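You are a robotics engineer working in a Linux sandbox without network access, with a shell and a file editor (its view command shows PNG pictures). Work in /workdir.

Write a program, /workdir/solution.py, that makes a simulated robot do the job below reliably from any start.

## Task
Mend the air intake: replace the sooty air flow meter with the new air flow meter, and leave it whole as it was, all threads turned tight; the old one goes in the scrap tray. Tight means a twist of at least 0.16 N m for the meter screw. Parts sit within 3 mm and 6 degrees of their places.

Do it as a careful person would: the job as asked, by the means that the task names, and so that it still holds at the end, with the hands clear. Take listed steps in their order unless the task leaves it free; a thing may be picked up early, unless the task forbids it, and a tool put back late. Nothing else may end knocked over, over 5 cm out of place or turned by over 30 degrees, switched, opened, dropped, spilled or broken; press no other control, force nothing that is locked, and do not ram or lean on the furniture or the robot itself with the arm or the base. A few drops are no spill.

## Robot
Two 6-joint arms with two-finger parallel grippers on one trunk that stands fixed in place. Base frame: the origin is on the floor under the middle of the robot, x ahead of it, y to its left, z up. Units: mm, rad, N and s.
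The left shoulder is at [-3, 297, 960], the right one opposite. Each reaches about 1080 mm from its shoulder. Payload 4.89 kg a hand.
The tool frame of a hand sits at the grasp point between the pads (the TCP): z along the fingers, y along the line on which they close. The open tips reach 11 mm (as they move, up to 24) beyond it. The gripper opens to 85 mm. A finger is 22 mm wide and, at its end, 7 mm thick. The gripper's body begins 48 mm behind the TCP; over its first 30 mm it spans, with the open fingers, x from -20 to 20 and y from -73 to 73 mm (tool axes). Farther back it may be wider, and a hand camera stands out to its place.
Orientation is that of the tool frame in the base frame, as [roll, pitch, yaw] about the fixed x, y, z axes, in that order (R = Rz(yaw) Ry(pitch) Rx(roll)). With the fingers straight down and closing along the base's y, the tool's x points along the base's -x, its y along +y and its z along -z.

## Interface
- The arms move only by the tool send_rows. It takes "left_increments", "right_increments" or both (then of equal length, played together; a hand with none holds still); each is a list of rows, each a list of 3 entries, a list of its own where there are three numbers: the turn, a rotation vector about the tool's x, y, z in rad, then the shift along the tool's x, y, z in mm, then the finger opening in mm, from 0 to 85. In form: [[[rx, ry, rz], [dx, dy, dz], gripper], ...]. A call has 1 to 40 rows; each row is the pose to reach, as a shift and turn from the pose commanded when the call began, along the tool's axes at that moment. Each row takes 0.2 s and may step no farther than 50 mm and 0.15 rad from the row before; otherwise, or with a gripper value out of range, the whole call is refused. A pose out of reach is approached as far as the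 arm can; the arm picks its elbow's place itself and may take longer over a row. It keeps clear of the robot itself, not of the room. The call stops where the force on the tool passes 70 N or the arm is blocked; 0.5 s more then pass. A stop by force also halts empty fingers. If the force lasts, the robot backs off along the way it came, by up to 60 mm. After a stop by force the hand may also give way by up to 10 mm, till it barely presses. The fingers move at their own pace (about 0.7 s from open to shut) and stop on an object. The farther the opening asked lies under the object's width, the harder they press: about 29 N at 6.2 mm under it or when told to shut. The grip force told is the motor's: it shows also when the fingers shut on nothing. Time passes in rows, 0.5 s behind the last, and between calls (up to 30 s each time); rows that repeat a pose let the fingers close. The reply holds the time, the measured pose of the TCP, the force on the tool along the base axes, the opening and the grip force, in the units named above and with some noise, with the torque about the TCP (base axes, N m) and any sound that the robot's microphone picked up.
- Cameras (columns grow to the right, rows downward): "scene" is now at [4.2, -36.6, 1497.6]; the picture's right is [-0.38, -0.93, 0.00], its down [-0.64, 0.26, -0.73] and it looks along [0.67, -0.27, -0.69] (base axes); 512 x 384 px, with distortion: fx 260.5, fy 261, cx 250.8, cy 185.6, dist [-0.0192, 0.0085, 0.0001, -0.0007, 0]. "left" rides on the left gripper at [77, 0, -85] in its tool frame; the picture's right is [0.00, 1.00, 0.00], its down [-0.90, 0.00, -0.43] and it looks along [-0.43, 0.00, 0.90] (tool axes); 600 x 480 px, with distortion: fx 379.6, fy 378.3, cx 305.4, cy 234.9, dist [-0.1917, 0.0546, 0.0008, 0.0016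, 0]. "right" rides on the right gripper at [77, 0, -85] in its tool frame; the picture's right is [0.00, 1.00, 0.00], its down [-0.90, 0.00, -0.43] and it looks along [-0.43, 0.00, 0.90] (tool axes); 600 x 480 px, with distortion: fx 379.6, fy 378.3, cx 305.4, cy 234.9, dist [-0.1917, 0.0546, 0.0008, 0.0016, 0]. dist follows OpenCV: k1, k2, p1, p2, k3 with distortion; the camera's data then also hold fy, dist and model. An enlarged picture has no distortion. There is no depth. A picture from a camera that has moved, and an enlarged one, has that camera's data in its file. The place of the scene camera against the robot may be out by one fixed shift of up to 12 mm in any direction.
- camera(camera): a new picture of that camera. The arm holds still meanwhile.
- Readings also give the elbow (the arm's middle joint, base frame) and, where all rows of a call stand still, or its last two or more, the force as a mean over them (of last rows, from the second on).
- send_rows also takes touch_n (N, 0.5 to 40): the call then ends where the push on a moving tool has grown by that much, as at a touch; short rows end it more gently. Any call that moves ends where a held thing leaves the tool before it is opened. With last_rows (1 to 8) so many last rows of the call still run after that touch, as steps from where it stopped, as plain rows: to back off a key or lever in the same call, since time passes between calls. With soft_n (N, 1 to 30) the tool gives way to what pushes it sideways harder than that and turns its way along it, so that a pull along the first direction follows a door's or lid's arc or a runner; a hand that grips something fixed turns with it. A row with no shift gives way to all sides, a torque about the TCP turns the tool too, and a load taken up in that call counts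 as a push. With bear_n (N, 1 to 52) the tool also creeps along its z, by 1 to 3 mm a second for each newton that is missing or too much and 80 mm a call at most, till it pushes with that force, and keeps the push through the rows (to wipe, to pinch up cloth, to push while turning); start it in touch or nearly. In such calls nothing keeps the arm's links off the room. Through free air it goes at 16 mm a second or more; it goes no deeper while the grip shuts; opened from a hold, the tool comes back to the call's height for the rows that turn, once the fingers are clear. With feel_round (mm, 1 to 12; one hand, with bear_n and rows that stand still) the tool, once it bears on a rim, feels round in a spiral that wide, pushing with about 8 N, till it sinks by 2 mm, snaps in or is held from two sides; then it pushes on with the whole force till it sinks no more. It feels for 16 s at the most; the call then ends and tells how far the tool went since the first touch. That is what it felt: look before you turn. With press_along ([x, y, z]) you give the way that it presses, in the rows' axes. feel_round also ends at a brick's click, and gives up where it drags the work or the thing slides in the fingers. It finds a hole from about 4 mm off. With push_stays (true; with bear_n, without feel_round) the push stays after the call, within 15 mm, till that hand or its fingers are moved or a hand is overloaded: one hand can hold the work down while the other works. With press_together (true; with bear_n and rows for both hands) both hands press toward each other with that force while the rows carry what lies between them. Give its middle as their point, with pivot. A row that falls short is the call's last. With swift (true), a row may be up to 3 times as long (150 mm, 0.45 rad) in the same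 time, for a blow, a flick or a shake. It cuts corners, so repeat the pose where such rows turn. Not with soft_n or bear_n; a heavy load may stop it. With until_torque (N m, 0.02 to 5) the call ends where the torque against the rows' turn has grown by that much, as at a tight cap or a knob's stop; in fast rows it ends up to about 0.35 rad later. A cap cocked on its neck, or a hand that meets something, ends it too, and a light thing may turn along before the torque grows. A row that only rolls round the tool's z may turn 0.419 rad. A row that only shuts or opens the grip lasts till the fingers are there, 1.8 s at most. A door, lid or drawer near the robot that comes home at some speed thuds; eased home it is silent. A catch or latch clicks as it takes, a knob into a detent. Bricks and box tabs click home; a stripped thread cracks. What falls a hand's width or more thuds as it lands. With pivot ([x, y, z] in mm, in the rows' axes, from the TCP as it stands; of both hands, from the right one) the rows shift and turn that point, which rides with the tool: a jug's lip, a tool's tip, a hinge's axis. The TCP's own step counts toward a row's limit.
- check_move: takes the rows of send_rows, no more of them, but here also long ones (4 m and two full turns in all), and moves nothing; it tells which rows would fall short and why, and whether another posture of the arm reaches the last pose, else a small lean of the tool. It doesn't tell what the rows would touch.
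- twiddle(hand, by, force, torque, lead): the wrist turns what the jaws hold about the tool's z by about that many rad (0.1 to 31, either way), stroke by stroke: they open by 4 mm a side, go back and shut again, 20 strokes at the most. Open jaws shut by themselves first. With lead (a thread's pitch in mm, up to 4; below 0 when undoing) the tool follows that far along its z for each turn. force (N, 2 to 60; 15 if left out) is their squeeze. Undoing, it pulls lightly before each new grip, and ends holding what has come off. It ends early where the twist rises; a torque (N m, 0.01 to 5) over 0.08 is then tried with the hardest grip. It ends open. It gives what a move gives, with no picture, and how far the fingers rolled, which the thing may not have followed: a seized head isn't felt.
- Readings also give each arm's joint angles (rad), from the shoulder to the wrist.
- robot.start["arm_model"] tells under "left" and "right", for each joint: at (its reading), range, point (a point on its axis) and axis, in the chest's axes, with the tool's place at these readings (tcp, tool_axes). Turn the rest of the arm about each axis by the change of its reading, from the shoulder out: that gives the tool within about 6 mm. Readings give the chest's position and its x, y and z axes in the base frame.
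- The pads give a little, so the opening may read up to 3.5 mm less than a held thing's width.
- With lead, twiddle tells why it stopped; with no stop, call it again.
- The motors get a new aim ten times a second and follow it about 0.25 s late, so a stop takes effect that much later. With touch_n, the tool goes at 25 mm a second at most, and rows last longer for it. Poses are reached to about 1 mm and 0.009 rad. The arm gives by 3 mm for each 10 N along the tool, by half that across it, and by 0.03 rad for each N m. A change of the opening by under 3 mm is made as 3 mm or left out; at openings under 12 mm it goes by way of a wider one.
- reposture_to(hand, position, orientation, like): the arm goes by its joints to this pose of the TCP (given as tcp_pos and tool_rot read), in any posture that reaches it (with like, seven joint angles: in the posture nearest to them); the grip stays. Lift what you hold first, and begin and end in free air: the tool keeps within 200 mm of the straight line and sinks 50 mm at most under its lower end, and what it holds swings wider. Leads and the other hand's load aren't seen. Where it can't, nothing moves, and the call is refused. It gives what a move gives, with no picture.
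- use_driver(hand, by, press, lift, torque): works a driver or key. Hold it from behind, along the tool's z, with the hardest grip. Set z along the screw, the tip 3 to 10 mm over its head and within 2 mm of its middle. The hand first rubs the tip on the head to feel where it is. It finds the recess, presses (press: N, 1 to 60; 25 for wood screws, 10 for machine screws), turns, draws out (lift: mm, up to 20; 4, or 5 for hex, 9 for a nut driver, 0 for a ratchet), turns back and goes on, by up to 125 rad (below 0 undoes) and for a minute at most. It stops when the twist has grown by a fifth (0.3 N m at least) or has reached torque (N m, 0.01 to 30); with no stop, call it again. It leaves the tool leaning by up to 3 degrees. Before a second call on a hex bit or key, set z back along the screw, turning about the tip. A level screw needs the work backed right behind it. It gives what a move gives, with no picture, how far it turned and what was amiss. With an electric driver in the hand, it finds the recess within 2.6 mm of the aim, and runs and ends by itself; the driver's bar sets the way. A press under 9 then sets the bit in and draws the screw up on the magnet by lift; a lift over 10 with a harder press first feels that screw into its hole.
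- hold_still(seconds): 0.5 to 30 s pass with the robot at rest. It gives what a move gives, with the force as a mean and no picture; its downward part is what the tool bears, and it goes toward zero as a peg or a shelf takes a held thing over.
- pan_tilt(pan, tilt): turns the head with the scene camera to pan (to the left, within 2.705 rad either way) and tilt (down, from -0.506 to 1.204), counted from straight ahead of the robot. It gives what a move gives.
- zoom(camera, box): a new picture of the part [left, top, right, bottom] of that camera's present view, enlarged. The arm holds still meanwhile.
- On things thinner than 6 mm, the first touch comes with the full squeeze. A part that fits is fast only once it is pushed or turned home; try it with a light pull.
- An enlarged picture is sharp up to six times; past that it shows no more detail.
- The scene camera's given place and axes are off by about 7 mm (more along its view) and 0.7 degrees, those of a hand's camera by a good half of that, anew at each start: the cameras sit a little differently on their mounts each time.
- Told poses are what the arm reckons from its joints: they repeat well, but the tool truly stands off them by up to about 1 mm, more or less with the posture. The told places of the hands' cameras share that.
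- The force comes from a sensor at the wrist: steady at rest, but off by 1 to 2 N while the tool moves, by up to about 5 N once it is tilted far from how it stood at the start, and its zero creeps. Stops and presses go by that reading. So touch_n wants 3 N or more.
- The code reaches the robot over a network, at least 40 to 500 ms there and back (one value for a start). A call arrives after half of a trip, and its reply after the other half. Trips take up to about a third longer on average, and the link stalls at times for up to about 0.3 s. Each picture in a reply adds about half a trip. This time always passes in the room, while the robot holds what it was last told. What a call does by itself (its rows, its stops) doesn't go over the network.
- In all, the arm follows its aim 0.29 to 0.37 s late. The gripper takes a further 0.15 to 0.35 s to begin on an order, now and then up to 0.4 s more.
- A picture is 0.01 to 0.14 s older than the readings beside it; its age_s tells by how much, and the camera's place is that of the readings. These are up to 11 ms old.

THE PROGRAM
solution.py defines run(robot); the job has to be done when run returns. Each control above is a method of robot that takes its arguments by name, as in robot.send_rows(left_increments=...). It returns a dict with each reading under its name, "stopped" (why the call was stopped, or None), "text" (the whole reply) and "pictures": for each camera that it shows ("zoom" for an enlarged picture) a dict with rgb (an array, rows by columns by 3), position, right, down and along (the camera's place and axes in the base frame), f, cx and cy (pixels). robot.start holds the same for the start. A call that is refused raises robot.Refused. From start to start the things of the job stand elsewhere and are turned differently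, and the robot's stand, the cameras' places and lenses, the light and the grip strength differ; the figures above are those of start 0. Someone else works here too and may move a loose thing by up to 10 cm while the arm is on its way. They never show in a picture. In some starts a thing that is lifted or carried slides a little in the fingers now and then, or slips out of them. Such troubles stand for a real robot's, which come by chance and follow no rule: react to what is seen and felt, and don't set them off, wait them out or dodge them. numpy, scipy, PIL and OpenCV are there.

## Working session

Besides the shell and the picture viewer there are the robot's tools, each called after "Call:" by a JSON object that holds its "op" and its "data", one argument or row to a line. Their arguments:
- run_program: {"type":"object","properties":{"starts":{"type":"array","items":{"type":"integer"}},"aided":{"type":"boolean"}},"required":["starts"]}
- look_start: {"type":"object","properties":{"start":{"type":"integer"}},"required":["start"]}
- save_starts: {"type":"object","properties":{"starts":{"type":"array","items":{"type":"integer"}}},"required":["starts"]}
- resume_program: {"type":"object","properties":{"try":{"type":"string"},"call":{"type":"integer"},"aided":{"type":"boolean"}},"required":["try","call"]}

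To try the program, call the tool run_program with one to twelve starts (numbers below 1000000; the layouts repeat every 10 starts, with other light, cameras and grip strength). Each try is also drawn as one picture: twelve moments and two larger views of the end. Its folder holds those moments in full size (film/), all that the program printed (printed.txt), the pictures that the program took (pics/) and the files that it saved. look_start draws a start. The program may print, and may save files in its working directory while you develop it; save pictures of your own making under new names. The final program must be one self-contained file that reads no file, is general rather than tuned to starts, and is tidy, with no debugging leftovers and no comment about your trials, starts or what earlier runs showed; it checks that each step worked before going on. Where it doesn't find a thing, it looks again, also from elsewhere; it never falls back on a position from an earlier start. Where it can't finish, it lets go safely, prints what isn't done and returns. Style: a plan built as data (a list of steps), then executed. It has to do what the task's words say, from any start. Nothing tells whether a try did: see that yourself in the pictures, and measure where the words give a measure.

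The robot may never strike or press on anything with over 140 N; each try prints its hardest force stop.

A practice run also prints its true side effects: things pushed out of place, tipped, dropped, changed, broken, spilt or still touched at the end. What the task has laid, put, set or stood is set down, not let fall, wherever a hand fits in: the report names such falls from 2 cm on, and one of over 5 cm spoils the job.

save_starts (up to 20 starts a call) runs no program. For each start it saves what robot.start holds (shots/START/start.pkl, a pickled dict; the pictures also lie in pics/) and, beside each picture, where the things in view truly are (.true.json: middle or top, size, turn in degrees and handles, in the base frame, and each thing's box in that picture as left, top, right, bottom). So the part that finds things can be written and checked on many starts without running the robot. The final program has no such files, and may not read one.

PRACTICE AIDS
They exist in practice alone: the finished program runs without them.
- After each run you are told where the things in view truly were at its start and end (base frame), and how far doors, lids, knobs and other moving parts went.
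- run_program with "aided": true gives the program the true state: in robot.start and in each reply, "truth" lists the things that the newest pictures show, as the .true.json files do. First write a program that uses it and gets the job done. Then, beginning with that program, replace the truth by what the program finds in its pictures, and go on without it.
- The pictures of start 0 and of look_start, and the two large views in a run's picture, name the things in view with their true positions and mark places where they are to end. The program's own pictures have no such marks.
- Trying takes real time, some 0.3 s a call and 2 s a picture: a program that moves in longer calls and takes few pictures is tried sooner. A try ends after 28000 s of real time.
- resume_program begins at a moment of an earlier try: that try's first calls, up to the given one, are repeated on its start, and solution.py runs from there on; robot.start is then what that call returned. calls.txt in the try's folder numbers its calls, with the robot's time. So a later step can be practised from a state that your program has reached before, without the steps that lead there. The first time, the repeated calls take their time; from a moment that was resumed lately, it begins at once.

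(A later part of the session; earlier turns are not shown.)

View /workdir/pics/m.png

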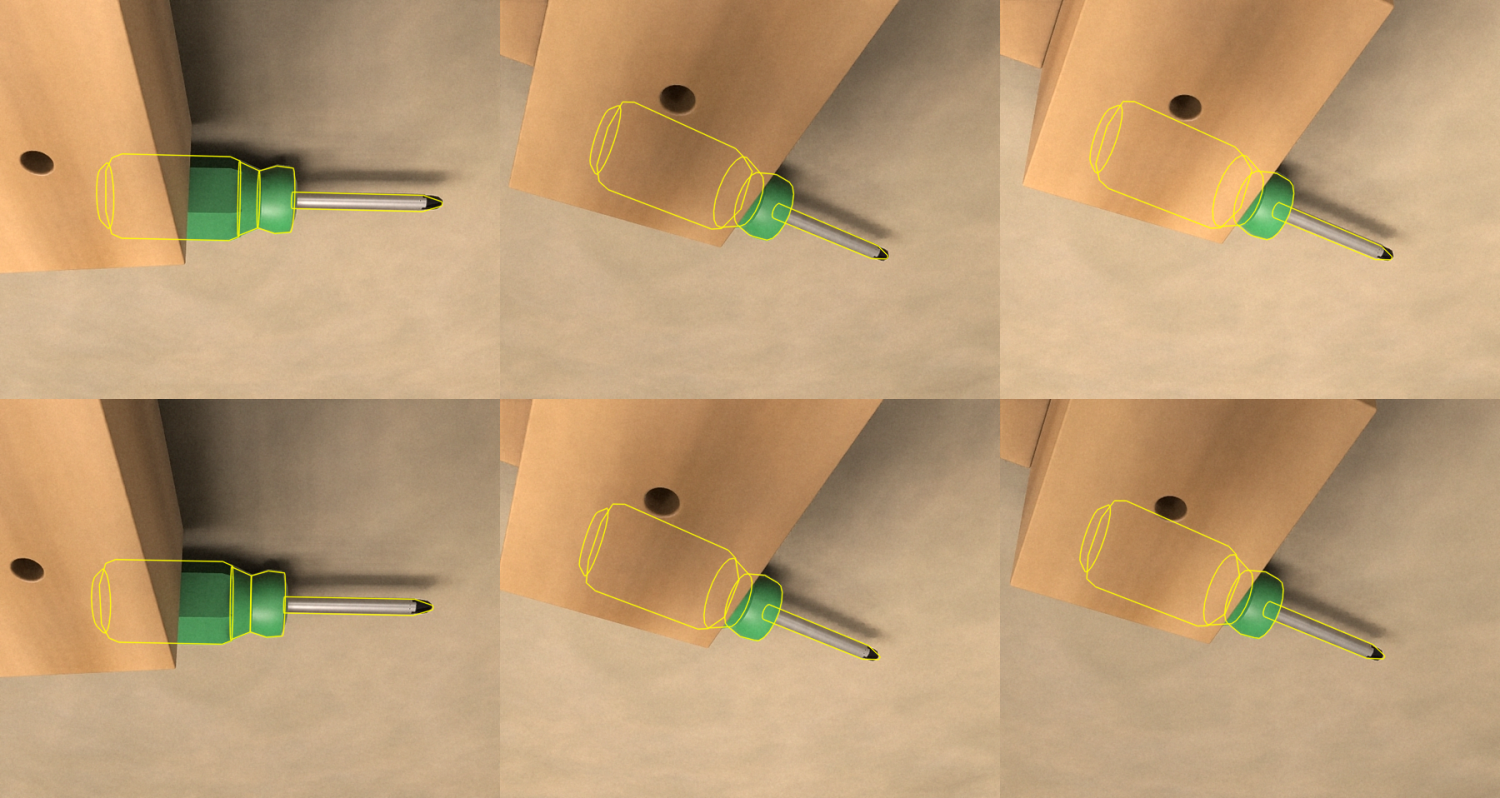

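```bash
cd /workdir/dev; ls; wc -l p*.py; cat p50_sight.py
```

```text
base.py
brief.sh
build.py
cover.pkl
drops.py
e1.py
e10.py
e11.py
e12.py
e13.py
e14.py
e15.py
e16.py
e17.py
e18.py
e19.py
e2.py
e20.py
e21.py
e22.py
e23.py
e24.py
e25.py
e26.py
e27.py
e28.py
e29.py
e3.py
e30.py
e31.py
e32.py
e33.py
e34.py
e35.py
e36.py
e4.py
e5.py
e6.py
e7.py
e8.py
e9.py
ed.py
handles.pkl
kin2.py
kin_test.py
lib.py
mont.py
mount16.npy
mount2.npy
mount20.npy
mount21.npy
mount22.npy
mount23.npy
mount24.npy
mount25.npy
mount26.npy
mount27.npy
mount28.npy
mount29.npy
mount4.npy
mount5.npy
nopad.py
old
old2
old3
old4
old5
p00_head.py
p10_arm.py
p20_view.py
p25_eye.py
p30_shape.py
p35_things.py
p40_room.py
p50_sight.py
p60_job.py
p62_driver.py
p64_screws.py
p90_plan.py
pic_at.py
plan_view.py
pose_029_start42.pkl
pose_029_start43.pkl
quick.py
show.sh
t1.py
t10.py
t11.py
t12.py
t13.py
t14.py
t15.py
t16.py
t17.py
t18.py
t19.py
t2.py
t20.py
t21.py
t22.py
t23.py
t24.py
t25.py
t26.py
t27.py
t28.py
t29.py
t3.py
t30.py
t31.py
t32.py
t33.py
t34.py
t35.py
t36.py
t37.py
t38.py
t39.py
t4.py
t40.py
t41.py
t42.py
t43.py
t44.py
t45.py
t46.py
t47.py
t48.py
t49.py
t5.py
t50.py
t51.py
t52.py
t53.py
t54.py
t55.py
t56.py
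t57.py
t58.py
t59.py
t6.py
t60.py
t61.py
t62.py
t63.py
t64.py
t65.py
t66.py
t67.py
t68.py
t7.py
t8.py
t9.py
triples.pkl
verdict.sh
x1.py
x2.py
x3.py
x4.py
x5.py
x6.py
x7.py
x_held.py
x_screwslip.py
xdev.py
xtra.py
    12 p00_head.py
   307 p10_arm.py
   192 p20_view.py
    41 p25_eye.py
   302 p30_shape.py
   191 p35_things.py
   184 p40_room.py
   509 p50_sight.py
   397 p60_job.py
   159 p62_driver.py
   194 p64_screws.py
    62 p90_plan.py
     8 pic_at.py
    17 plan_view.py
  2575 total


# ---------------------------------------------------------------- finding things

def find_screw(view, guess, reach):
    """The middle of the bright ring on a screw's head, on the level of the guess, or None."""
    image = np.exp(brightness(view) - 5.0)
    grid, scores = round_scores(view, image, guess, reach, (2.9, 3.65), (4.8, 6.0))
    best = np.unravel_index(scores.argmax(), scores.shape)
    if scores[best] < 0.15:
        return None
    centre, radius, share = trace_circle(view, image, grid[best], SCREW_RING, 0.7, ridge=True)
    return centre if share > 0.6 and abs(radius - SCREW_RING) < 0.25 else None


def match_screw(view, tool, noted):
    """How a screw has tipped and shifted from its noted pose in the tool's frame: the turn and the
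    shift at which its rims lie best along the picture's edges, and how well they do."""
    spokes = [(heading(yaw_of(noted.R[0]) + middle + angle), radius, z)
              for radius, z, middle, half, count in SCREW_RIMS for angle in np.linspace(-half, half, count)]
    points = np.array([radius * spoke + z * UP for spoke, radius, z in spokes])
    ahead = points + 0.1 * np.cross(UP, [spoke for spoke, _, _ in spokes])
    closing = np.array([0.0, 1.0, 0.0])
    tries = np.array(list(itertools.product(np.radians(np.arange(-24, 25, 2)), np.arange(-6, 6, 0.15), np.linspace(-0.5, 0.5, 5))))
    turns, shifts = np.outer(tries[:, 0], closing), tries[:, 1:] @ [np.cross(closing, unit(noted.p - CAMERA_AT)), closing]
    points, ahead = (tool(p @ (turn(turns) @ noted.R).transpose(0, 2, 1) + (noted.p + shifts)[:, None]) for p in (points, ahead))
    along = view.project(ahead) - view.project(points)
    x, y = np.moveaxis(along / np.linalg.norm(along, axis=-1, keepdims=True), -1, 0)
    image = cv2.GaussianBlur(brightness(view), (0, 0), 1.0)
    dx, dy = (view.sample(cv2.Sobel(image, cv2.CV_32F, k, 1 - k), points) for k in (1, 0))
    scores = np.tanh((np.abs(dx * y - dy * x) - np.abs(dx * x + dy * y)) / 0.14).mean(axis=1)
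    return turns[scores.argmax()], shifts[scores.argmax()], scores.max()


class Sight:
    """Finds things with the head's and the right hand's cameras and notes them in the room."""

    def __init__(self, robot, room, arm):
        self.robot, self.room, self.arm = robot, room, arm
        self.head, self.eye = Eye(robot, "scene"), Eye(robot, "right", arm)
        self.gaze = np.array(robot.start["head pan, tilt"], float)
        self.glance = (0.0, 0.0)
        self.overview = self.bare = self.edges = self.shine = None
        self.lost = {}

    @property
    def level(self):
        return self.room["bench"].p[2]

    def parking(self, arm):
        """A place for an arm out of the way, before its shoulder."""
        shift = [330.0, -130.0, 100.0] if arm.side == "left" else [400.0, -120.0, 120.0]
        return Pose(at_height(arm.base, arm.chain.points[1][2]) + shift, facing(yaw_of(shift)))

    def park(self, arm):
        self.room.travel(arm, self.parking(arm))

    def overviews(self):
        """Pictures of the bench from the head, which looks about for as long as more are wanted."""
        self.park(self.arm)
        for glance in ((0.0, 0.0), (0.5, 0.1), (-0.4, 0.1), (0.0, -0.25)):
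            if glance != self.glance:
                self.glance = glance
                self.robot.pan_tilt(pan=float(self.gaze[0] + glance[0]), tilt=float(min(self.gaze[1] + glance[1], 1.2)))
            wide = self.head.picture()
            yield self.head.look(wide.p + 1000.0 * wide.R[:, 2], 520.0)

    def look_round(self, target, half, distance, pitch, count, upright=False, skip=()):
        """Enlarged pictures of a place from several sides."""
        views = [self.eye.look(target, half) for _ in self.room.tour(self.arm, target, distance, pitch, count, upright, skip)]
        if len(views) < min(count, 2):
            raise Trouble(f"the hand's camera gets no view of {np.round(target)}")
        return views

    def ignored(self, view, name):
        """Where in a view other dark things, the hand's own fingers and their load are."""
        dark = [solid for other, solid in self.room.things.items()
                if other != name and other in ("intake", NEW, OLD, "driver", "left arm")]
        parts = view.hand + view.load + ([] if name == "driver" else [part for solid in dark for part in solid.parts])
        size = 2 * round(1.5 * view.focal[0] / 250.0) + 1
        return cv2.dilate(paint(view, parts), np.ones((size, size), np.uint8))

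    def blocks(self, name):
        """What a thing can neither enter nor be seen through."""
        names = ["bench", "stand", "rack", "tray", "left arm"] + ["intake"] * (name == "driver")
        return [self.room.things[other] for other in names if other in self.room and other != name]

    # ---- things that stand on the bench

    def spot(self, view, name, near=None, within=900.0, sized=False):
        """A rough pose of a standing thing from one picture, or None."""
        kind, shade = KINDS[name], brightness(view)

        def fits(pose):
            if np.linalg.norm(flat(pose.p - (self.arm.base if near is None else near))) > within:
                return False
            if self.edges is not None and self.inside_edges(pose.p) < (60.0 if name == "leaflet" else -20.0):
                return False
            if name != "stand":
                return name != "rack" or np.linalg.norm(pose.p - self.room["stand"].p) > 60.0
            wood, holes = (view.sample(shade, pose(points)[None]) for points in (STAND_HOLES * [1, 0, 1], STAND_HOLES))
            return (wood - holes).max() > 0.4

        level = None if sized else self.level + kind.height
        return spot(view, kind.feature(view), kind.levels, kind.seen, level, kind.period, fits,
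                    convex=name not in ("intake", "rack"), least={"stand": 0.7, "leaflet": 0.8}.get(name, 0.55))

    def map_bench(self):
        """Note all that the head's first pictures show."""
        self.edges = ConvexHull(np.vstack([self.bare_places(view) for view in self.overview])[:, :2]).equations
        for name in ("intake", "leaflet", "tray", "driver", "rack"):
            near, within = (self.room["driver"].p, 60.0) if name == "rack" and "driver" in self.room else (self.room["stand"].p, 900.0)
            pose = self.spot(self.overview[0], name, near, within) or self.spot(self.overview[1], name, near, within)
            if pose:
                self.room.put(name, pose)
        self.bare = self.bare_places(self.overview[0])

    def bare_places(self, view):
        """Points at which a view shows bare bench, each with the room round it."""
        places = level_grid(self.room["stand"].p, 800.0, 10.0)
        free = view.shows(places)
        for solid in self.room.others("bench"):
            free &= ~solid.hides(view.p, places)
        close = free & (np.linalg.norm(places - self.room["stand"].p, axis=-1) < 220.0)
        for feature, tolerance in ((warmth, 0.09), (brightness, 0.4)):
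            values = view.sample(feature(view), places)
            free &= np.abs(values - np.median(values[close])) < tolerance
        labels = ndimage.label(ndimage.binary_opening(free))[0]
        bare = labels == 1 + np.bincount(labels[close])[1:].argmax()
        return np.c_[places[bare], 10.0 * ndimage.distance_transform_edt(bare)[bare] - 5.0]

    def inside_edges(self, place):
        """How far a place lies inside the bench's edges."""
        return -(self.edges @ [place[0], place[1], 1.0]).max()

    def free_spots(self, radius, near, apart=25.0):
        """Bare places on the bench, some way apart; first those near a point and not near an edge."""
        places = self.bare[self.bare[:, 3] > radius, :3]
        for solid in self.room.others("bench", "left arm"):
            places = places[solid.distance(places + 10.0 * UP) > radius]
        costs = [np.linalg.norm(flat(place - near)) + 1.5 * max(0.0, 160.0 - self.inside_edges(place)) for place in places]
        places, spots = places[np.argsort(costs)], []
        while len(places) and len(spots) < 40:
            spots.append(places[0])
            places = places[np.linalg.norm(places - places[0], axis=1) > apart]
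        return spots

    def survey(self):
        """Find the meter stand, whose size tells the bench's height, and the things round it."""
        for view in self.overviews():
            stand = self.spot(view, "stand", within=1200.0, sized=True)
            if stand:
                stand = fit_outline([view], warmth, STAND, stand, [0, 0, 0.1, 40, 40, 40], [6, 4, 3], 0.03)[0]
                self.room.put("bench", Pose(stand.p), BENCH)
                self.room.put("stand", stand)
                self.overview = (view, self.head.wide)
                return self.map_bench()
        raise Trouble("the meter stand is not to be seen")

    def calibrate(self):
        """Learn how the hand's camera sits on its mount, and the bench's height, from the stand's holes."""
        target = self.room["stand"]([0, 0, STAND_TOP])
        for _ in self.room.tour(self.arm, target, 330.0, 20, 2):
            view = self.eye.picture()
            stand = self.spot(view, "stand", target, 250.0, sized=True)
            if stand:
                break
        else:
            self.survey()
            raise Trouble("the meter stand is not where it was")
        stand = fit_outline([view], warmth, STAND, stand, [0, 0, 0.1, 20, 20, 20], [4, 3, 2], 0.03)[0]
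        self.room.put("bench", Pose(stand.p), BENCH)
        self.room.put("stand", stand)
        marks, sightings = stand(STAND_HOLES), []
        for distance, pitch, count in ((225.0, 42, 2), (185.0, 14, 4)):
            for view in self.look_round(marks.mean(axis=0), 68.0, distance, pitch, count, upright=pitch < 20):
                holes = [find_hole(view, mark, STAND_HOLE, 18.0) for mark in marks]
                sightings += [(view, k, view.project(hole)) for k, hole in enumerate(holes) if hole is not None]
        if len(sightings) < 6:
            raise Trouble("the stand's holes are not to be seen")
        mount, marks, misses = fit_mount(sightings, marks, np.linalg.norm(STAND_HOLES[1] - STAND_HOLES[0]))
        if misses.max() > 0.8:
            raise Trouble("the views of the stand do not agree")
        self.eye.mount = mount
        stand = Pose(marks.mean(axis=0) - STAND_TOP * UP, rz(yaw_of(marks[1] - marks[0]) - math.pi / 2))
        self.room.put("bench", Pose(stand.p), BENCH)
        self.room.put("stand", stand)
        seen = self.spot(self.overview[0], "stand", stand.p, 40.0)
        if seen:
            self.head.mount[3:] += self.overview[0].told_R.T @ (stand.p - seen.p)
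        for view in self.overview:
            view.remount(self.head.mount)
        self.map_bench()

    def rough_places(self, name):
        """Where a standing thing may be: where it last was, then where the head sees it."""
        if name in self.room:
            yield self.room[name]
        for view in self.overviews():
            pose = self.spot(view, name, self.room["stand"].p)
            if pose:
                self.note_standing(name, pose)
                yield pose

    def note_standing(self, name, pose):
        """Note the pose of a standing thing; meters go along with the stand."""
        if name == "stand":
            old = self.room[name]
            pose = Pose(pose.p, rz(old.yaw + wrap(pose.yaw - old.yaw, math.pi)))
            for meter in [meter for meter in (NEW, OLD) if meter in self.room and self.in_stand(self.room[meter])]:
                self.room.put(meter, pose @ old.inverse() @ self.room[meter])
        self.room.put(name, pose)

    def fit_standing(self, view, name, pose):
        kind = KINDS[name]
        return fit_outline([view], kind.feature, kind.seen, pose, [0, 0, 0.1, 5, 5, 0], [4, 2, 1.5], 0.03,
                           ignored=[self.ignored(view, name)])

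    def find_standing(self, name):
        """Find the stand, the rack or the tray from close by."""
        top = np.vstack(KINDS[name].parts)[:, 2].max()
        for rough in self.rough_places(name):
            for _ in self.room.tour(self.arm, rough([0, 0, top]), 270.0, 20, 2, skip=(name,)):
                view = self.eye.look(rough([0, 0, top / 2]), 135.0)
                pose = self.spot(view, name, rough.p, 200.0)
                if not pose:
                    view = self.eye.picture()
                    pose = self.spot(view, name, rough.p, 200.0)
                pose, share = self.fit_standing(view, name, pose) if pose else (None, 0.0)
                if share > 0.3:
                    if name == "rack":
                        hole = find_hole(self.eye.look(pose(top * UP), 25.0), pose(top * UP), RACK_HOLE, 8.0)
                        pose = pose if hole is None else Pose(hole - top * UP, pose.R)
                    self.note_standing(name, pose)
                    return self.room[name]
        raise Trouble(f"the {name} is not to be seen")

    def still_stands(self, name):
        """Whether a picture from where the hand is shows a standing thing at its noted pose."""
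        seen, share = self.fit_standing(self.eye.picture(), name, self.room[name])
        return share > 0.45 and np.linalg.norm(seen.p - self.room[name].p) < 3.0

    def tray_holds_meter(self):
        """Whether something of a meter's size hides the tray's floor, and nothing lies over its rim."""
< truncated lines 427-432 >
...(view), tray(points)) for points in (inside, rim))
        dull = 0.5 * np.median(inside)
        return np.sum(inside < dull) > 700 and ndimage.uniform_filter1d((rim[0] < dull) * 1.0, 8).max() < 0.9

    # ---- screws and the seat

    def screw_sightings(self, guess, reach):
        """Views that show a screw's head near a place, each with the head's middle on that level.
        Its ring shines only to some sides, so the side from which one was last seen is tried first."""
        for pitch, count, first in ((12, 2, self.shine), (8, 4, None)):
            for _ in self.room.tour(self.arm, guess, 175.0, pitch, count, True, (NEW, OLD), first):
                view = self.eye.look(guess, 18.0 + reach)
                point = find_screw(view, guess, reach)
                if point is not None:
                    self.shine = unit(point - view.p)
                    yield view, point

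    def see_screw(self, meter, k, reach=4.0):
        """The head of the screw in an ear of a meter, however far it is turned in, or None."""
        guess, rays = meter(EARS[k] + 12.5 * UP), []
        for view, point in self.screw_sightings(guess, reach):
            for other, pixel in rays:
                head, miss = meet([(other, pixel), (view, view.project(point))])
                if miss < 0.6 and np.linalg.norm(view.p - other.p) > 28.0 and abs(head[2] - guess[2]) < 12.0:
                    return head
            rays.append((view, view.project(point)))
        return None

    def see_loose_screw(self, meter, k):
        """The head of a screw that stands loose in an ear of a meter, or None."""
        return next((point for _, point in self.screw_sightings(meter(EARS[k] + SCREW_FREE * UP), 4.0)), None)

    def find_seat(self):
        """Find the old meter in the intake by its two screws and its brown connector; returns the screws' heads."""
        for rough in self.rough_places("intake"):
            self.room.put(OLD, rough)
            heads = [self.see_screw(rough, k, 20.0) for k in range(2)]
            if any(head is None for head in heads):
                continue
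            if abs(np.linalg.norm(heads[1] - heads[0]) - np.linalg.norm(EARS[1] - EARS[0])) > 1.2:
                continue
            view, seats = self.eye.look(np.mean(heads, axis=0), 45.0), []
            for a, b in (heads, heads[::-1]):
                axes = rz(yaw_of(b - a) - yaw_of(EARS[1] - EARS[0]))
                seat = Pose(at_height((a + b) / 2 - axes @ EARS.mean(axis=0), self.level + SEAT), axes)
                seats.append((view.sample(warmth(view), seat(level_grid([0, 21, 13.6], 4.0, 1.0))).mean(), seat, [a, b]))
            _, seat, heads = max(seats, key=lambda s: s[0])
            self.room.put("intake", seat)
            self.room.put(OLD, seat)
            return heads
        raise Trouble("the old meter's screws are not to be seen")

    # ---- things that may lie any way

    def fit(self, views, name, pose, stiff=(0.3, 0.3, 0.3, 8, 8, 8), reaches=(5, 4, 3, 2, 1.5, 1), axes=np.eye(3)):
        feature, least = EDGES[name]
        return fit_outline(views, feature, KINDS[name].seen, pose, stiff, reaches, least, self.blocks(name),
                           [self.ignored(view, name) for view in views], axes)

    def variants(self, name, pose):
        """A pose and those that look much like it."""
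        if name == "driver":
            ends = (Pose(np.zeros(3)), Pose([0, 0, 188.0], turn([math.pi, 0, 0])))
            return [pose @ end @ Pose(np.zeros(3), rz(a)) for end in ends for a in np.radians([0, 20, 40])]
        return [pose @ Pose(np.zeros(3), rz(a)) for a in np.radians([0, 180])]

    def blobs_like(self, view, name):
        """Places at which a view shows a patch of about the colour and size of a thing, the likeliest first."""
        kind, found = KINDS[name], []
        image = kind.feature(view)
        known = self.ignored(view, name) | paint(view, self.room.things["leaflet"].parts if "leaflet" in self.room else [])
        for contour in blobs(np.where(known > 0, np.percentile(image, 20), image), kind.levels, 12, image.size / 6):
            place = view.on_level(contour[:, 0].mean(axis=0), self.level + 25.0)
            area = cv2.contourArea(contour) / view.scale(place) ** 2
            if 420.0 < area < 3600.0 and np.linalg.norm(flat(place - self.arm.base)) < 1150.0 and self.inside_edges(place) > -30.0:
                patch = cv2.drawContours(np.zeros(image.shape, np.uint8), [contour], 0, 1, -1)
                band = cv2.dilate(patch, np.ones((7, 7), np.uint8)) > patch
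                contrast = np.median(image[patch > 0]) - np.median(image[band])
                found.append((min(contrast, 0.7) - 0.4 * abs(math.log(area / 1500.0)), place))
        places = []
        for worth, place in sorted(found, key=lambda f: -f[0]):
            if worth > 0.15 and all(np.linalg.norm(place - other) > 30.0 for other in places):
                places.append(place)
        return places

    def places_about(self, name, centre, count):
        """Where the hand's camera sees the like of a thing, from high over a place."""
        for _ in self.room.tour(self.arm, at_height(centre, self.level + 60.0), 330.0, 12, count, skip=(name,)):
            yield from self.blobs_like(self.eye.picture(), name)[:2]

    def loose_places(self, name):
        """Where a loose thing may be: where it last was, then wherever a camera sees its like."""
        middle = np.vstack(KINDS[name].seen).mean(axis=0)
        if name in self.room:
            yield self.room[name](middle)
        last = self.room[name] if name in self.room else self.lost.get(name, self.room["stand"])
        yield from self.places_about(name, last(middle), 2)
        for view in self.overviews():
            yield from self.blobs_like(view, name)[:3] + self.blobs_like(self.head.wide, name)[:3]
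        for other in ("intake", "rack", "stand"):
            if other in self.room:
                yield from self.places_about(name, self.room[other].p, 3)
        for centre in self.free_spots(30.0, last.p, 230.0):
            yield from self.places_about(name, centre, 1)

    def guesses(self, name, views, place):
        """Sets of poses at which some views may show a thing near a place, the likelier first."""
        kind, ignored = KINDS[name], [self.ignored(view, name) for view in views]
        poses = search_poses(views, kind.feature, kind.seen, place, self.blocks(name), ignored)
        poses = [pose for guess in poses[:1 if name == "driver" else 3] for pose in self.variants(name, guess)]
        if name == "driver":
            yield poses
            return
        poses += [Pose(hole, rz(yaw)) for hole in self.room["stand"](STAND_HOLES)
                  if np.linalg.norm(flat(hole - place)) < 30.0 for yaw in np.radians(np.arange(0, 360, 30))]
        for more, rests, step in ((poses, RESTS + [ON_ITS_HEAD], 12), ([], TIPPED, 20)):
            lying = lying_meters(at_height(place, self.level), rests, step)
            yield more + sweep_poses(views, *EDGES[name], METER, lying, ignored)

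    def find_near(self, name):
        """Measure a thing that should be close to its noted pose, or else search for it."""
        if name not in self.room:
            return self.find_loose(name)
        noted, middle = self.room[name], np.vstack(KINDS[name].seen).mean(axis=0)
        if name == "driver":
            views = self.look_round(noted(middle), 55.0, 200.0, 50, 2, skip=(name,))
        else:
            views = self.look_round(noted(8.0 * UP), 46.0, 180.0, 16, 2, upright=True, skip=(name,))
        pose, share = self.fit(views, name, noted, (0.05, 0.05, 0.1, 3, 3, 3), (5, 3, 2, 1.5, 1, 0.6))
        if share < 0.55:
            if self.in_stand(noted):
                self.find_standing("stand")
            pose = self.find_loose(name)
            if not self.in_stand(pose):
                return pose
            views = self.look_round(pose(8.0 * UP), 46.0, 180.0, 16, 2, upright=True, skip=(name,))
        if name != "driver" and self.in_stand(pose):
            upright = Pose(at_height(pose(8.0 * UP), self.level + STAND_TOP), rz(pose.yaw))
            pose = self.fit(views, name, upright, (0, 0, 0.1, 3, 3, 0), (1.5, 1, 0.6))[0]
        self.room.put(name, pose)
        return pose

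    def in_stand(self, meter):
        return meter.tilt < 0.08 and np.linalg.norm(self.room["stand"](STAND_HOLES) - meter.p, axis=1).min() < 3.5

    def fit_loose(self, name, place):
        """The pose at which a look from several sides best shows a thing about a place, and how well."""
        best = (Pose(place), 0.0)
        try:
            views = self.look_round(place, 68.0, 235.0, 50 if name == "driver" else 27, 3, skip=(name, "bench"))
        except Trouble:
            return best
        for guesses in self.guesses(name, views, place):
            fits = [self.fit(views, name, pose) for pose in guesses]
            fits = [fit for fit in fits if fit[0](np.vstack(KINDS[name].parts))[:, 2].min() > self.level - 4.0]
            best = max(fits + [best], key=lambda fit: fit[1])
            if not 0.2 < best[1] < 0.5:
                break
        return best

    def find_loose(self, name):
        """Find a meter or the driver, however it lies; a find at the rim of the pictures is looked at anew."""
        middle, tried = np.vstack(KINDS[name].seen).mean(axis=0), []
        for place in self.loose_places(name):
            while sum(np.linalg.norm(place - other) < 25.0 for other in tried) < 2:
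                tried.append(place)
                pose, share = self.fit_loose(name, place)
                off = np.linalg.norm(pose(middle) - place)
                if share > 0.5 and off < 50.0:
                    if name == "driver" and name in self.room:
                        turned = yaw_of(pose.R.T @ self.room[name].R[:, 0])
                        pose = pose @ Pose(np.zeros(3), rz(turned - wrap(turned, math.pi / 3)))
                    self.room.put(name, pose)
                    return pose
                if share < 0.2 or off < 40.0:
                    break
                place = pose(middle)
        raise Trouble(f"the {name} is not to be found")

    def still_there(self, name):
        """Whether a picture from where the hand is shows the thing at its noted pose."""
        pose = self.room[name]
        middle = np.vstack(KINDS[name].seen).mean(axis=0)
        view = self.eye.look(pose(middle), 50.0)
        seen, share = self.fit([view], name, pose, (0.02, 0.02, 0.02, 2, 2, 0.5), (3, 2, 1))
        return share > 0.35 and np.linalg.norm(seen(middle) - pose(middle)) < 2.5

    def inspect_meter(self):
        """Measure how a meter sits in the fingers; returns whether it has slid between the pads."""
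        tool, load = self.arm.tool, self.arm.load
        noted = tool @ load.in_hand
        view = self.eye.look(noted(-10.0 * UP), 58.0)
        fingers = [cv2.dilate(paint(view, view.hand), np.ones((11, 11), np.uint8))]
        feature, least = EDGES[load.name]

        def fit(pose, stiff, reaches):
            return fit_outline([view], feature, METER, pose, stiff, reaches, least, ignored=fingers, axes=tool.R)

        slides = [tool @ Pose([0, 0, z], turn([0, angle, 0])) @ load.in_hand for z in (0, 6) for angle in (0, -0.2, 0.2)]
        seen, share = max((fit(pose, [0, 0.15, 0, 5, 0.5, 5], (6, 4, 3, 2, 1, 0.6)) for pose in slides), key=lambda f: f[1])
        slid = share > max(0.45, fit(noted, [0, 0.004, 0, 0.2, 0.2, 0.2], (1, 0.6))[1] + 0.12)
        if slid:
            load.in_hand = tool.inverse() @ seen
        return slid

    def inspect_screw(self):
        """Note whether a screw has tipped or slid between the pads."""
        tool, load = self.arm.tool, self.arm.load
        tipped, shift, score = match_screw(self.eye.look(tool(20.0 * UP), 19.0), tool, load.in_hand)
        if score > 0.25 and (np.linalg.norm(tipped) > 0.09 or np.linalg.norm(shift) > 1.8):
            load.in_hand = Pose(load.in_hand.p + shift, turn(tipped) @ load.in_hand.R)
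        return tipped, shift, score

    def see_handle(self):
        """The pose of the driver in the tool's frame, as its handle shows it. Depth is seen poorly,
        so it is taken to have slid only along itself, unless the picture clearly shows otherwise."""
        tool, load = self.arm.tool, self.arm.load
        load.square_handle(self.arm.width)
        middle = Pose(HANDLE_MIDDLE * UP)
        noted, parts = tool @ load.handle @ middle, [middle.inverse()(part) for part in HANDLE]
        across = unit(np.cross(tool.R[:, 1], noted.R[:, 2]))
        axes = np.column_stack([across, tool.R[:, 1], np.cross(across, tool.R[:, 1])])
        view = self.eye.look(noted(-10.0 * UP), 48.0)

        def best(shifts, leans, stiff):
            guesses = [Pose(noted.p + axes @ [x, 0, z], turn(lean * axes[:, 1]) @ noted.R)
                       for x, z, lean in itertools.product(shifts, (0, -7, -14), leans)]
            return max((fit_outline([view], greenness, parts, guess, stiff, (6, 4, 3, 2, 1, 0.6), 0.05, axes=axes)
                        for guess in guesses), key=lambda fit: fit[1])

        slid = best([0.0], [0.0], [0.005, 0.005, 0.005, 0.3, 0.5, 6])
        shifted = best((0, -10, 10), (0, -0.2, 0.2), [0.005, 0.15, 0.005, 6, 0.5, 6])
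        apart = abs((shifted[0].p - noted.p) @ across) > 4.0 or shifted[0].R[:, 2] @ noted.R[:, 2] < math.cos(0.08)
        pose, share = shifted if shifted[1] > slid[1] + 0.12 and (apart or slid[1] < 0.35) else slid
        if share < 0.35:
            raise Trouble("the driver is not to be seen in the fingers")
        return tool.inverse() @ pose @ middle.inverse()

    def inspect_driver(self):
        """Measure how the driver sits in the fingers: roughly by its handle, then by the end of its shank."""
        tool, load = self.arm.tool, self.arm.load
        load.handle = self.see_handle()
        pose = tool @ load.handle
        view = self.eye.look(pose(8.0 * UP), 14.0)
        handle = cv2.dilate(paint(view, [pose(part) for part in HANDLE]), np.ones((21, 21), np.uint8))
        fine, share = fit_outline([view], darkness, SHANK, pose, [0, 0, 0, 2, 2, 0], (3.5, 2.5, 1.5, 0.8, 0.4), 0.04,
                                  ignored=[handle], axes=tool.R)
        load.in_hand = tool.inverse() @ (fine if share > 0.4 else pose)
        return load.in_hand, share

    def follow_driver(self):
        """Note how the driver has slid in the fingers; returns whether only along itself."""
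        load, seen = self.arm.load, self.see_handle()
        slide = (load.handle.inverse() @ seen).p
        if np.linalg.norm(slide[:2]) > 2.2 or seen.R[:, 2] @ load.handle.R[:, 2] < math.cos(0.06):
            load.in_hand = load.handle = seen
            return False
        if abs(slide[2]) > 0.7:
            load.in_hand, load.handle = load.in_hand @ Pose(slide[2] * UP), load.handle @ Pose(slide[2] * UP)
        return True
```

```bash
cd /workdir/dev; cat t68.py; cat build.py; cat verdict.sh; cat p90_plan.py
```

```text
exec(open('/workdir/dev/lib.py').read())
job=thaw('056_start224/state19.pkl'); sg=job.sight; room=job.room; room.remove('driver')
room.put('rack',Pose([1045.15,-323.2,sg.level],rz(math.radians(-19))))
ims=[]
for nums in ((689,692,695),(713,716,719)):
    views=[handview(job,f'056_start224/pics/{n}_zoom.png',60.) for n in nums]
    place=meet([(v,v.size/2) for v in views])[0]
    ign=[sg.ignored(v,'driver') for v in views]
    t0=time.process_time()
    L=[Pose(at_height(place,sg.level+14.0), rz(yaw)@turn([math.pi/2,0,0]))@Pose(-z*UP) for yaw in np.radians(np.arange(0,360,10)) for z in (70,95,120)]
    G=sweep_poses(views,*EDGES['driver'],HANDLE,L,ign)
    fits=[sg.fit(views,'driver',p) for g in G for p in sg.variants('driver',g)[:3]]
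    print(len(G),[round(f[1],2) for f in fits],time.process_time()-t0)
    pose,share=max(fits,key=lambda f:f[1]); print(pose,share)
    for v in views:
        im=v.rgb.copy(); wire(im,v,DRIVER,pose); ims.append(im)
sheet(ims,3,500)
room.put('driver',pose); job.right.load=None
try: g=job.grasp_for('driver',LYING_GRASPS,spun(job.depot,6),1.7); print(g, pose@g.tool)
except Trouble as e:
    print(e)
    try: print(job.choose_push('driver'))
    except Trouble as e: print(e)
"""build.py final | dev [stop=N] [from=runs/xxx:N] [extra=file]"""
import sys, glob, base64, zlib, pickle
src=''.join(open(f).read() for f in sorted(glob.glob('/workdir/dev/p[0-9][0-9]_*.py')))
if sys.argv[1]=='dev':
    o=dict(a.split('=') for a in sys.argv[2:]); res=None
    if 'from' in o:
        d,n=o['from'].split(':'); b=open(f'/workdir/runs/{d}/state{n}.pkl','rb').read(); res=base64.b64encode(zlib.compress(b)).decode(); print('resume', d, 'at call',pickle.loads(b)[1])
    src+=open('/workdir/dev/xdev.py').read()+f"\nATTEMPTS = {o.get('att',1)}\nSTOP = {o.get('stop',99)}\n"+(open('/workdir/dev/'+o['extra']).read() if 'extra' in o else '')+f"\nRESUME = {res!r}\n"
compile(src,'solution.py','exec'); open('/workdir/solution.py','w').write(src); print(len(src.splitlines()),'lines')
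#!/bin/bash
for d in /workdir/runs/$1*; do echo "== $(basename $d) calls=$(wc -l < $d/calls.txt) pics=$(grep -c 'zoom\|camera' $d/calls.txt) rej=$(grep -c check_move $d/printed.txt) last: $(grep '====\|FAILED' $d/printed.txt | tail -1 | cut -c15-60)"; grep -v '^\[\|^\.\.\.' $d/printed.txt | uniq -c | cut -c1-170 | head -${2:-14}; grep 'tighten' $d/printed.txt | sed -e 's/.*-> \([A-Za-z]*\) .*m=\[\([^]]*\)\].*/   tighten \1 m=\2/' | tr '\n' ';'; grep -B1 tighten $d/printed.txt | grep stroke | sed -e 's/.*-> \([0-9.]*\) .*/ h=\1/' | tr '\n' ' '; echo; done


# ---------------------------------------------------------------- the plan

# A meter is never carried with loose screws in its ears: they wait in the other one meanwhile.
PLAN = [
    ("look over the bench", Job.survey),
    ("calibrate the hand's camera", Job.calibrate),
    ("find the old meter in the intake", Job.find_seat),
    ("stand the new meter in the meter stand", Job.stand_meter, NEW),
    ("choose where to pass the driver", Job.choose_depot),
    ("bring the left hand there", Job.ready_left),
    ("fetch the driver", Job.fetch_driver),
    ("undo the first screw", Job.undo_screw, 0),
    ("undo the second screw", Job.undo_screw, 1),
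    ("park the first screw in the new meter", Job.move_screw, 0, OLD, NEW),
    ("park the second screw in the new meter", Job.move_screw, 1, OLD, NEW),
    ("stand the old meter in the meter stand", Job.stand_meter, OLD),
    ("park the first screw in the old meter", Job.move_screw, 0, NEW, OLD),
    ("park the second screw in the old meter", Job.move_screw, 1, NEW, OLD),
    ("push the new meter home", Job.fit_new_meter),
    ("set the first screw in the new meter", Job.move_screw, 0, OLD, NEW),
    ("set the second screw in the new meter", Job.move_screw, 1, OLD, NEW),
    ("drive the first screw tight", Job.drive_screw, 0),
    ("drive the second screw tight", Job.drive_screw, 1),
    ("stand the driver in its rack", Job.return_driver),
    ("lay the old meter in the scrap tray", Job.scrap_old_meter),
    ("take the hands clear", Job.clear_hands),
]
GIVE_UP = [
    ("set down what is held", Job.set_down),
    ("stand the driver in its rack", Job.return_driver),
    ("take the hands clear", Job.clear_hands),
]
ATTEMPTS, ALIKE = 30, 7


def carry_out(job, title, step, *arguments):
    """Do one step, again after a trouble unless the same one keeps coming; returns whether it worked."""
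    troubles = collections.Counter()
    while sum(troubles.values()) < ATTEMPTS and ALIKE not in troubles.values():
        try:
            if troubles:
                job.recover()
            step(job, *arguments)
            return True
        except Exception as trouble:
            print(f"{title}: {trouble}")
            troubles[str(trouble)] += 1
            if isinstance(trouble, Slipped):
                job.lose(trouble.name, trouble.pose)
    return False


def run(robot):
    job = Job(robot)
    for number, step in enumerate(PLAN):
        if not carry_out(job, *step):
            tidied = [step for step in GIVE_UP if carry_out(job, *step)]
            print("Not done: " + "; ".join(step[0] for step in PLAN[number:] if step not in tidied) + ".")
            return
    print("Done.")
```

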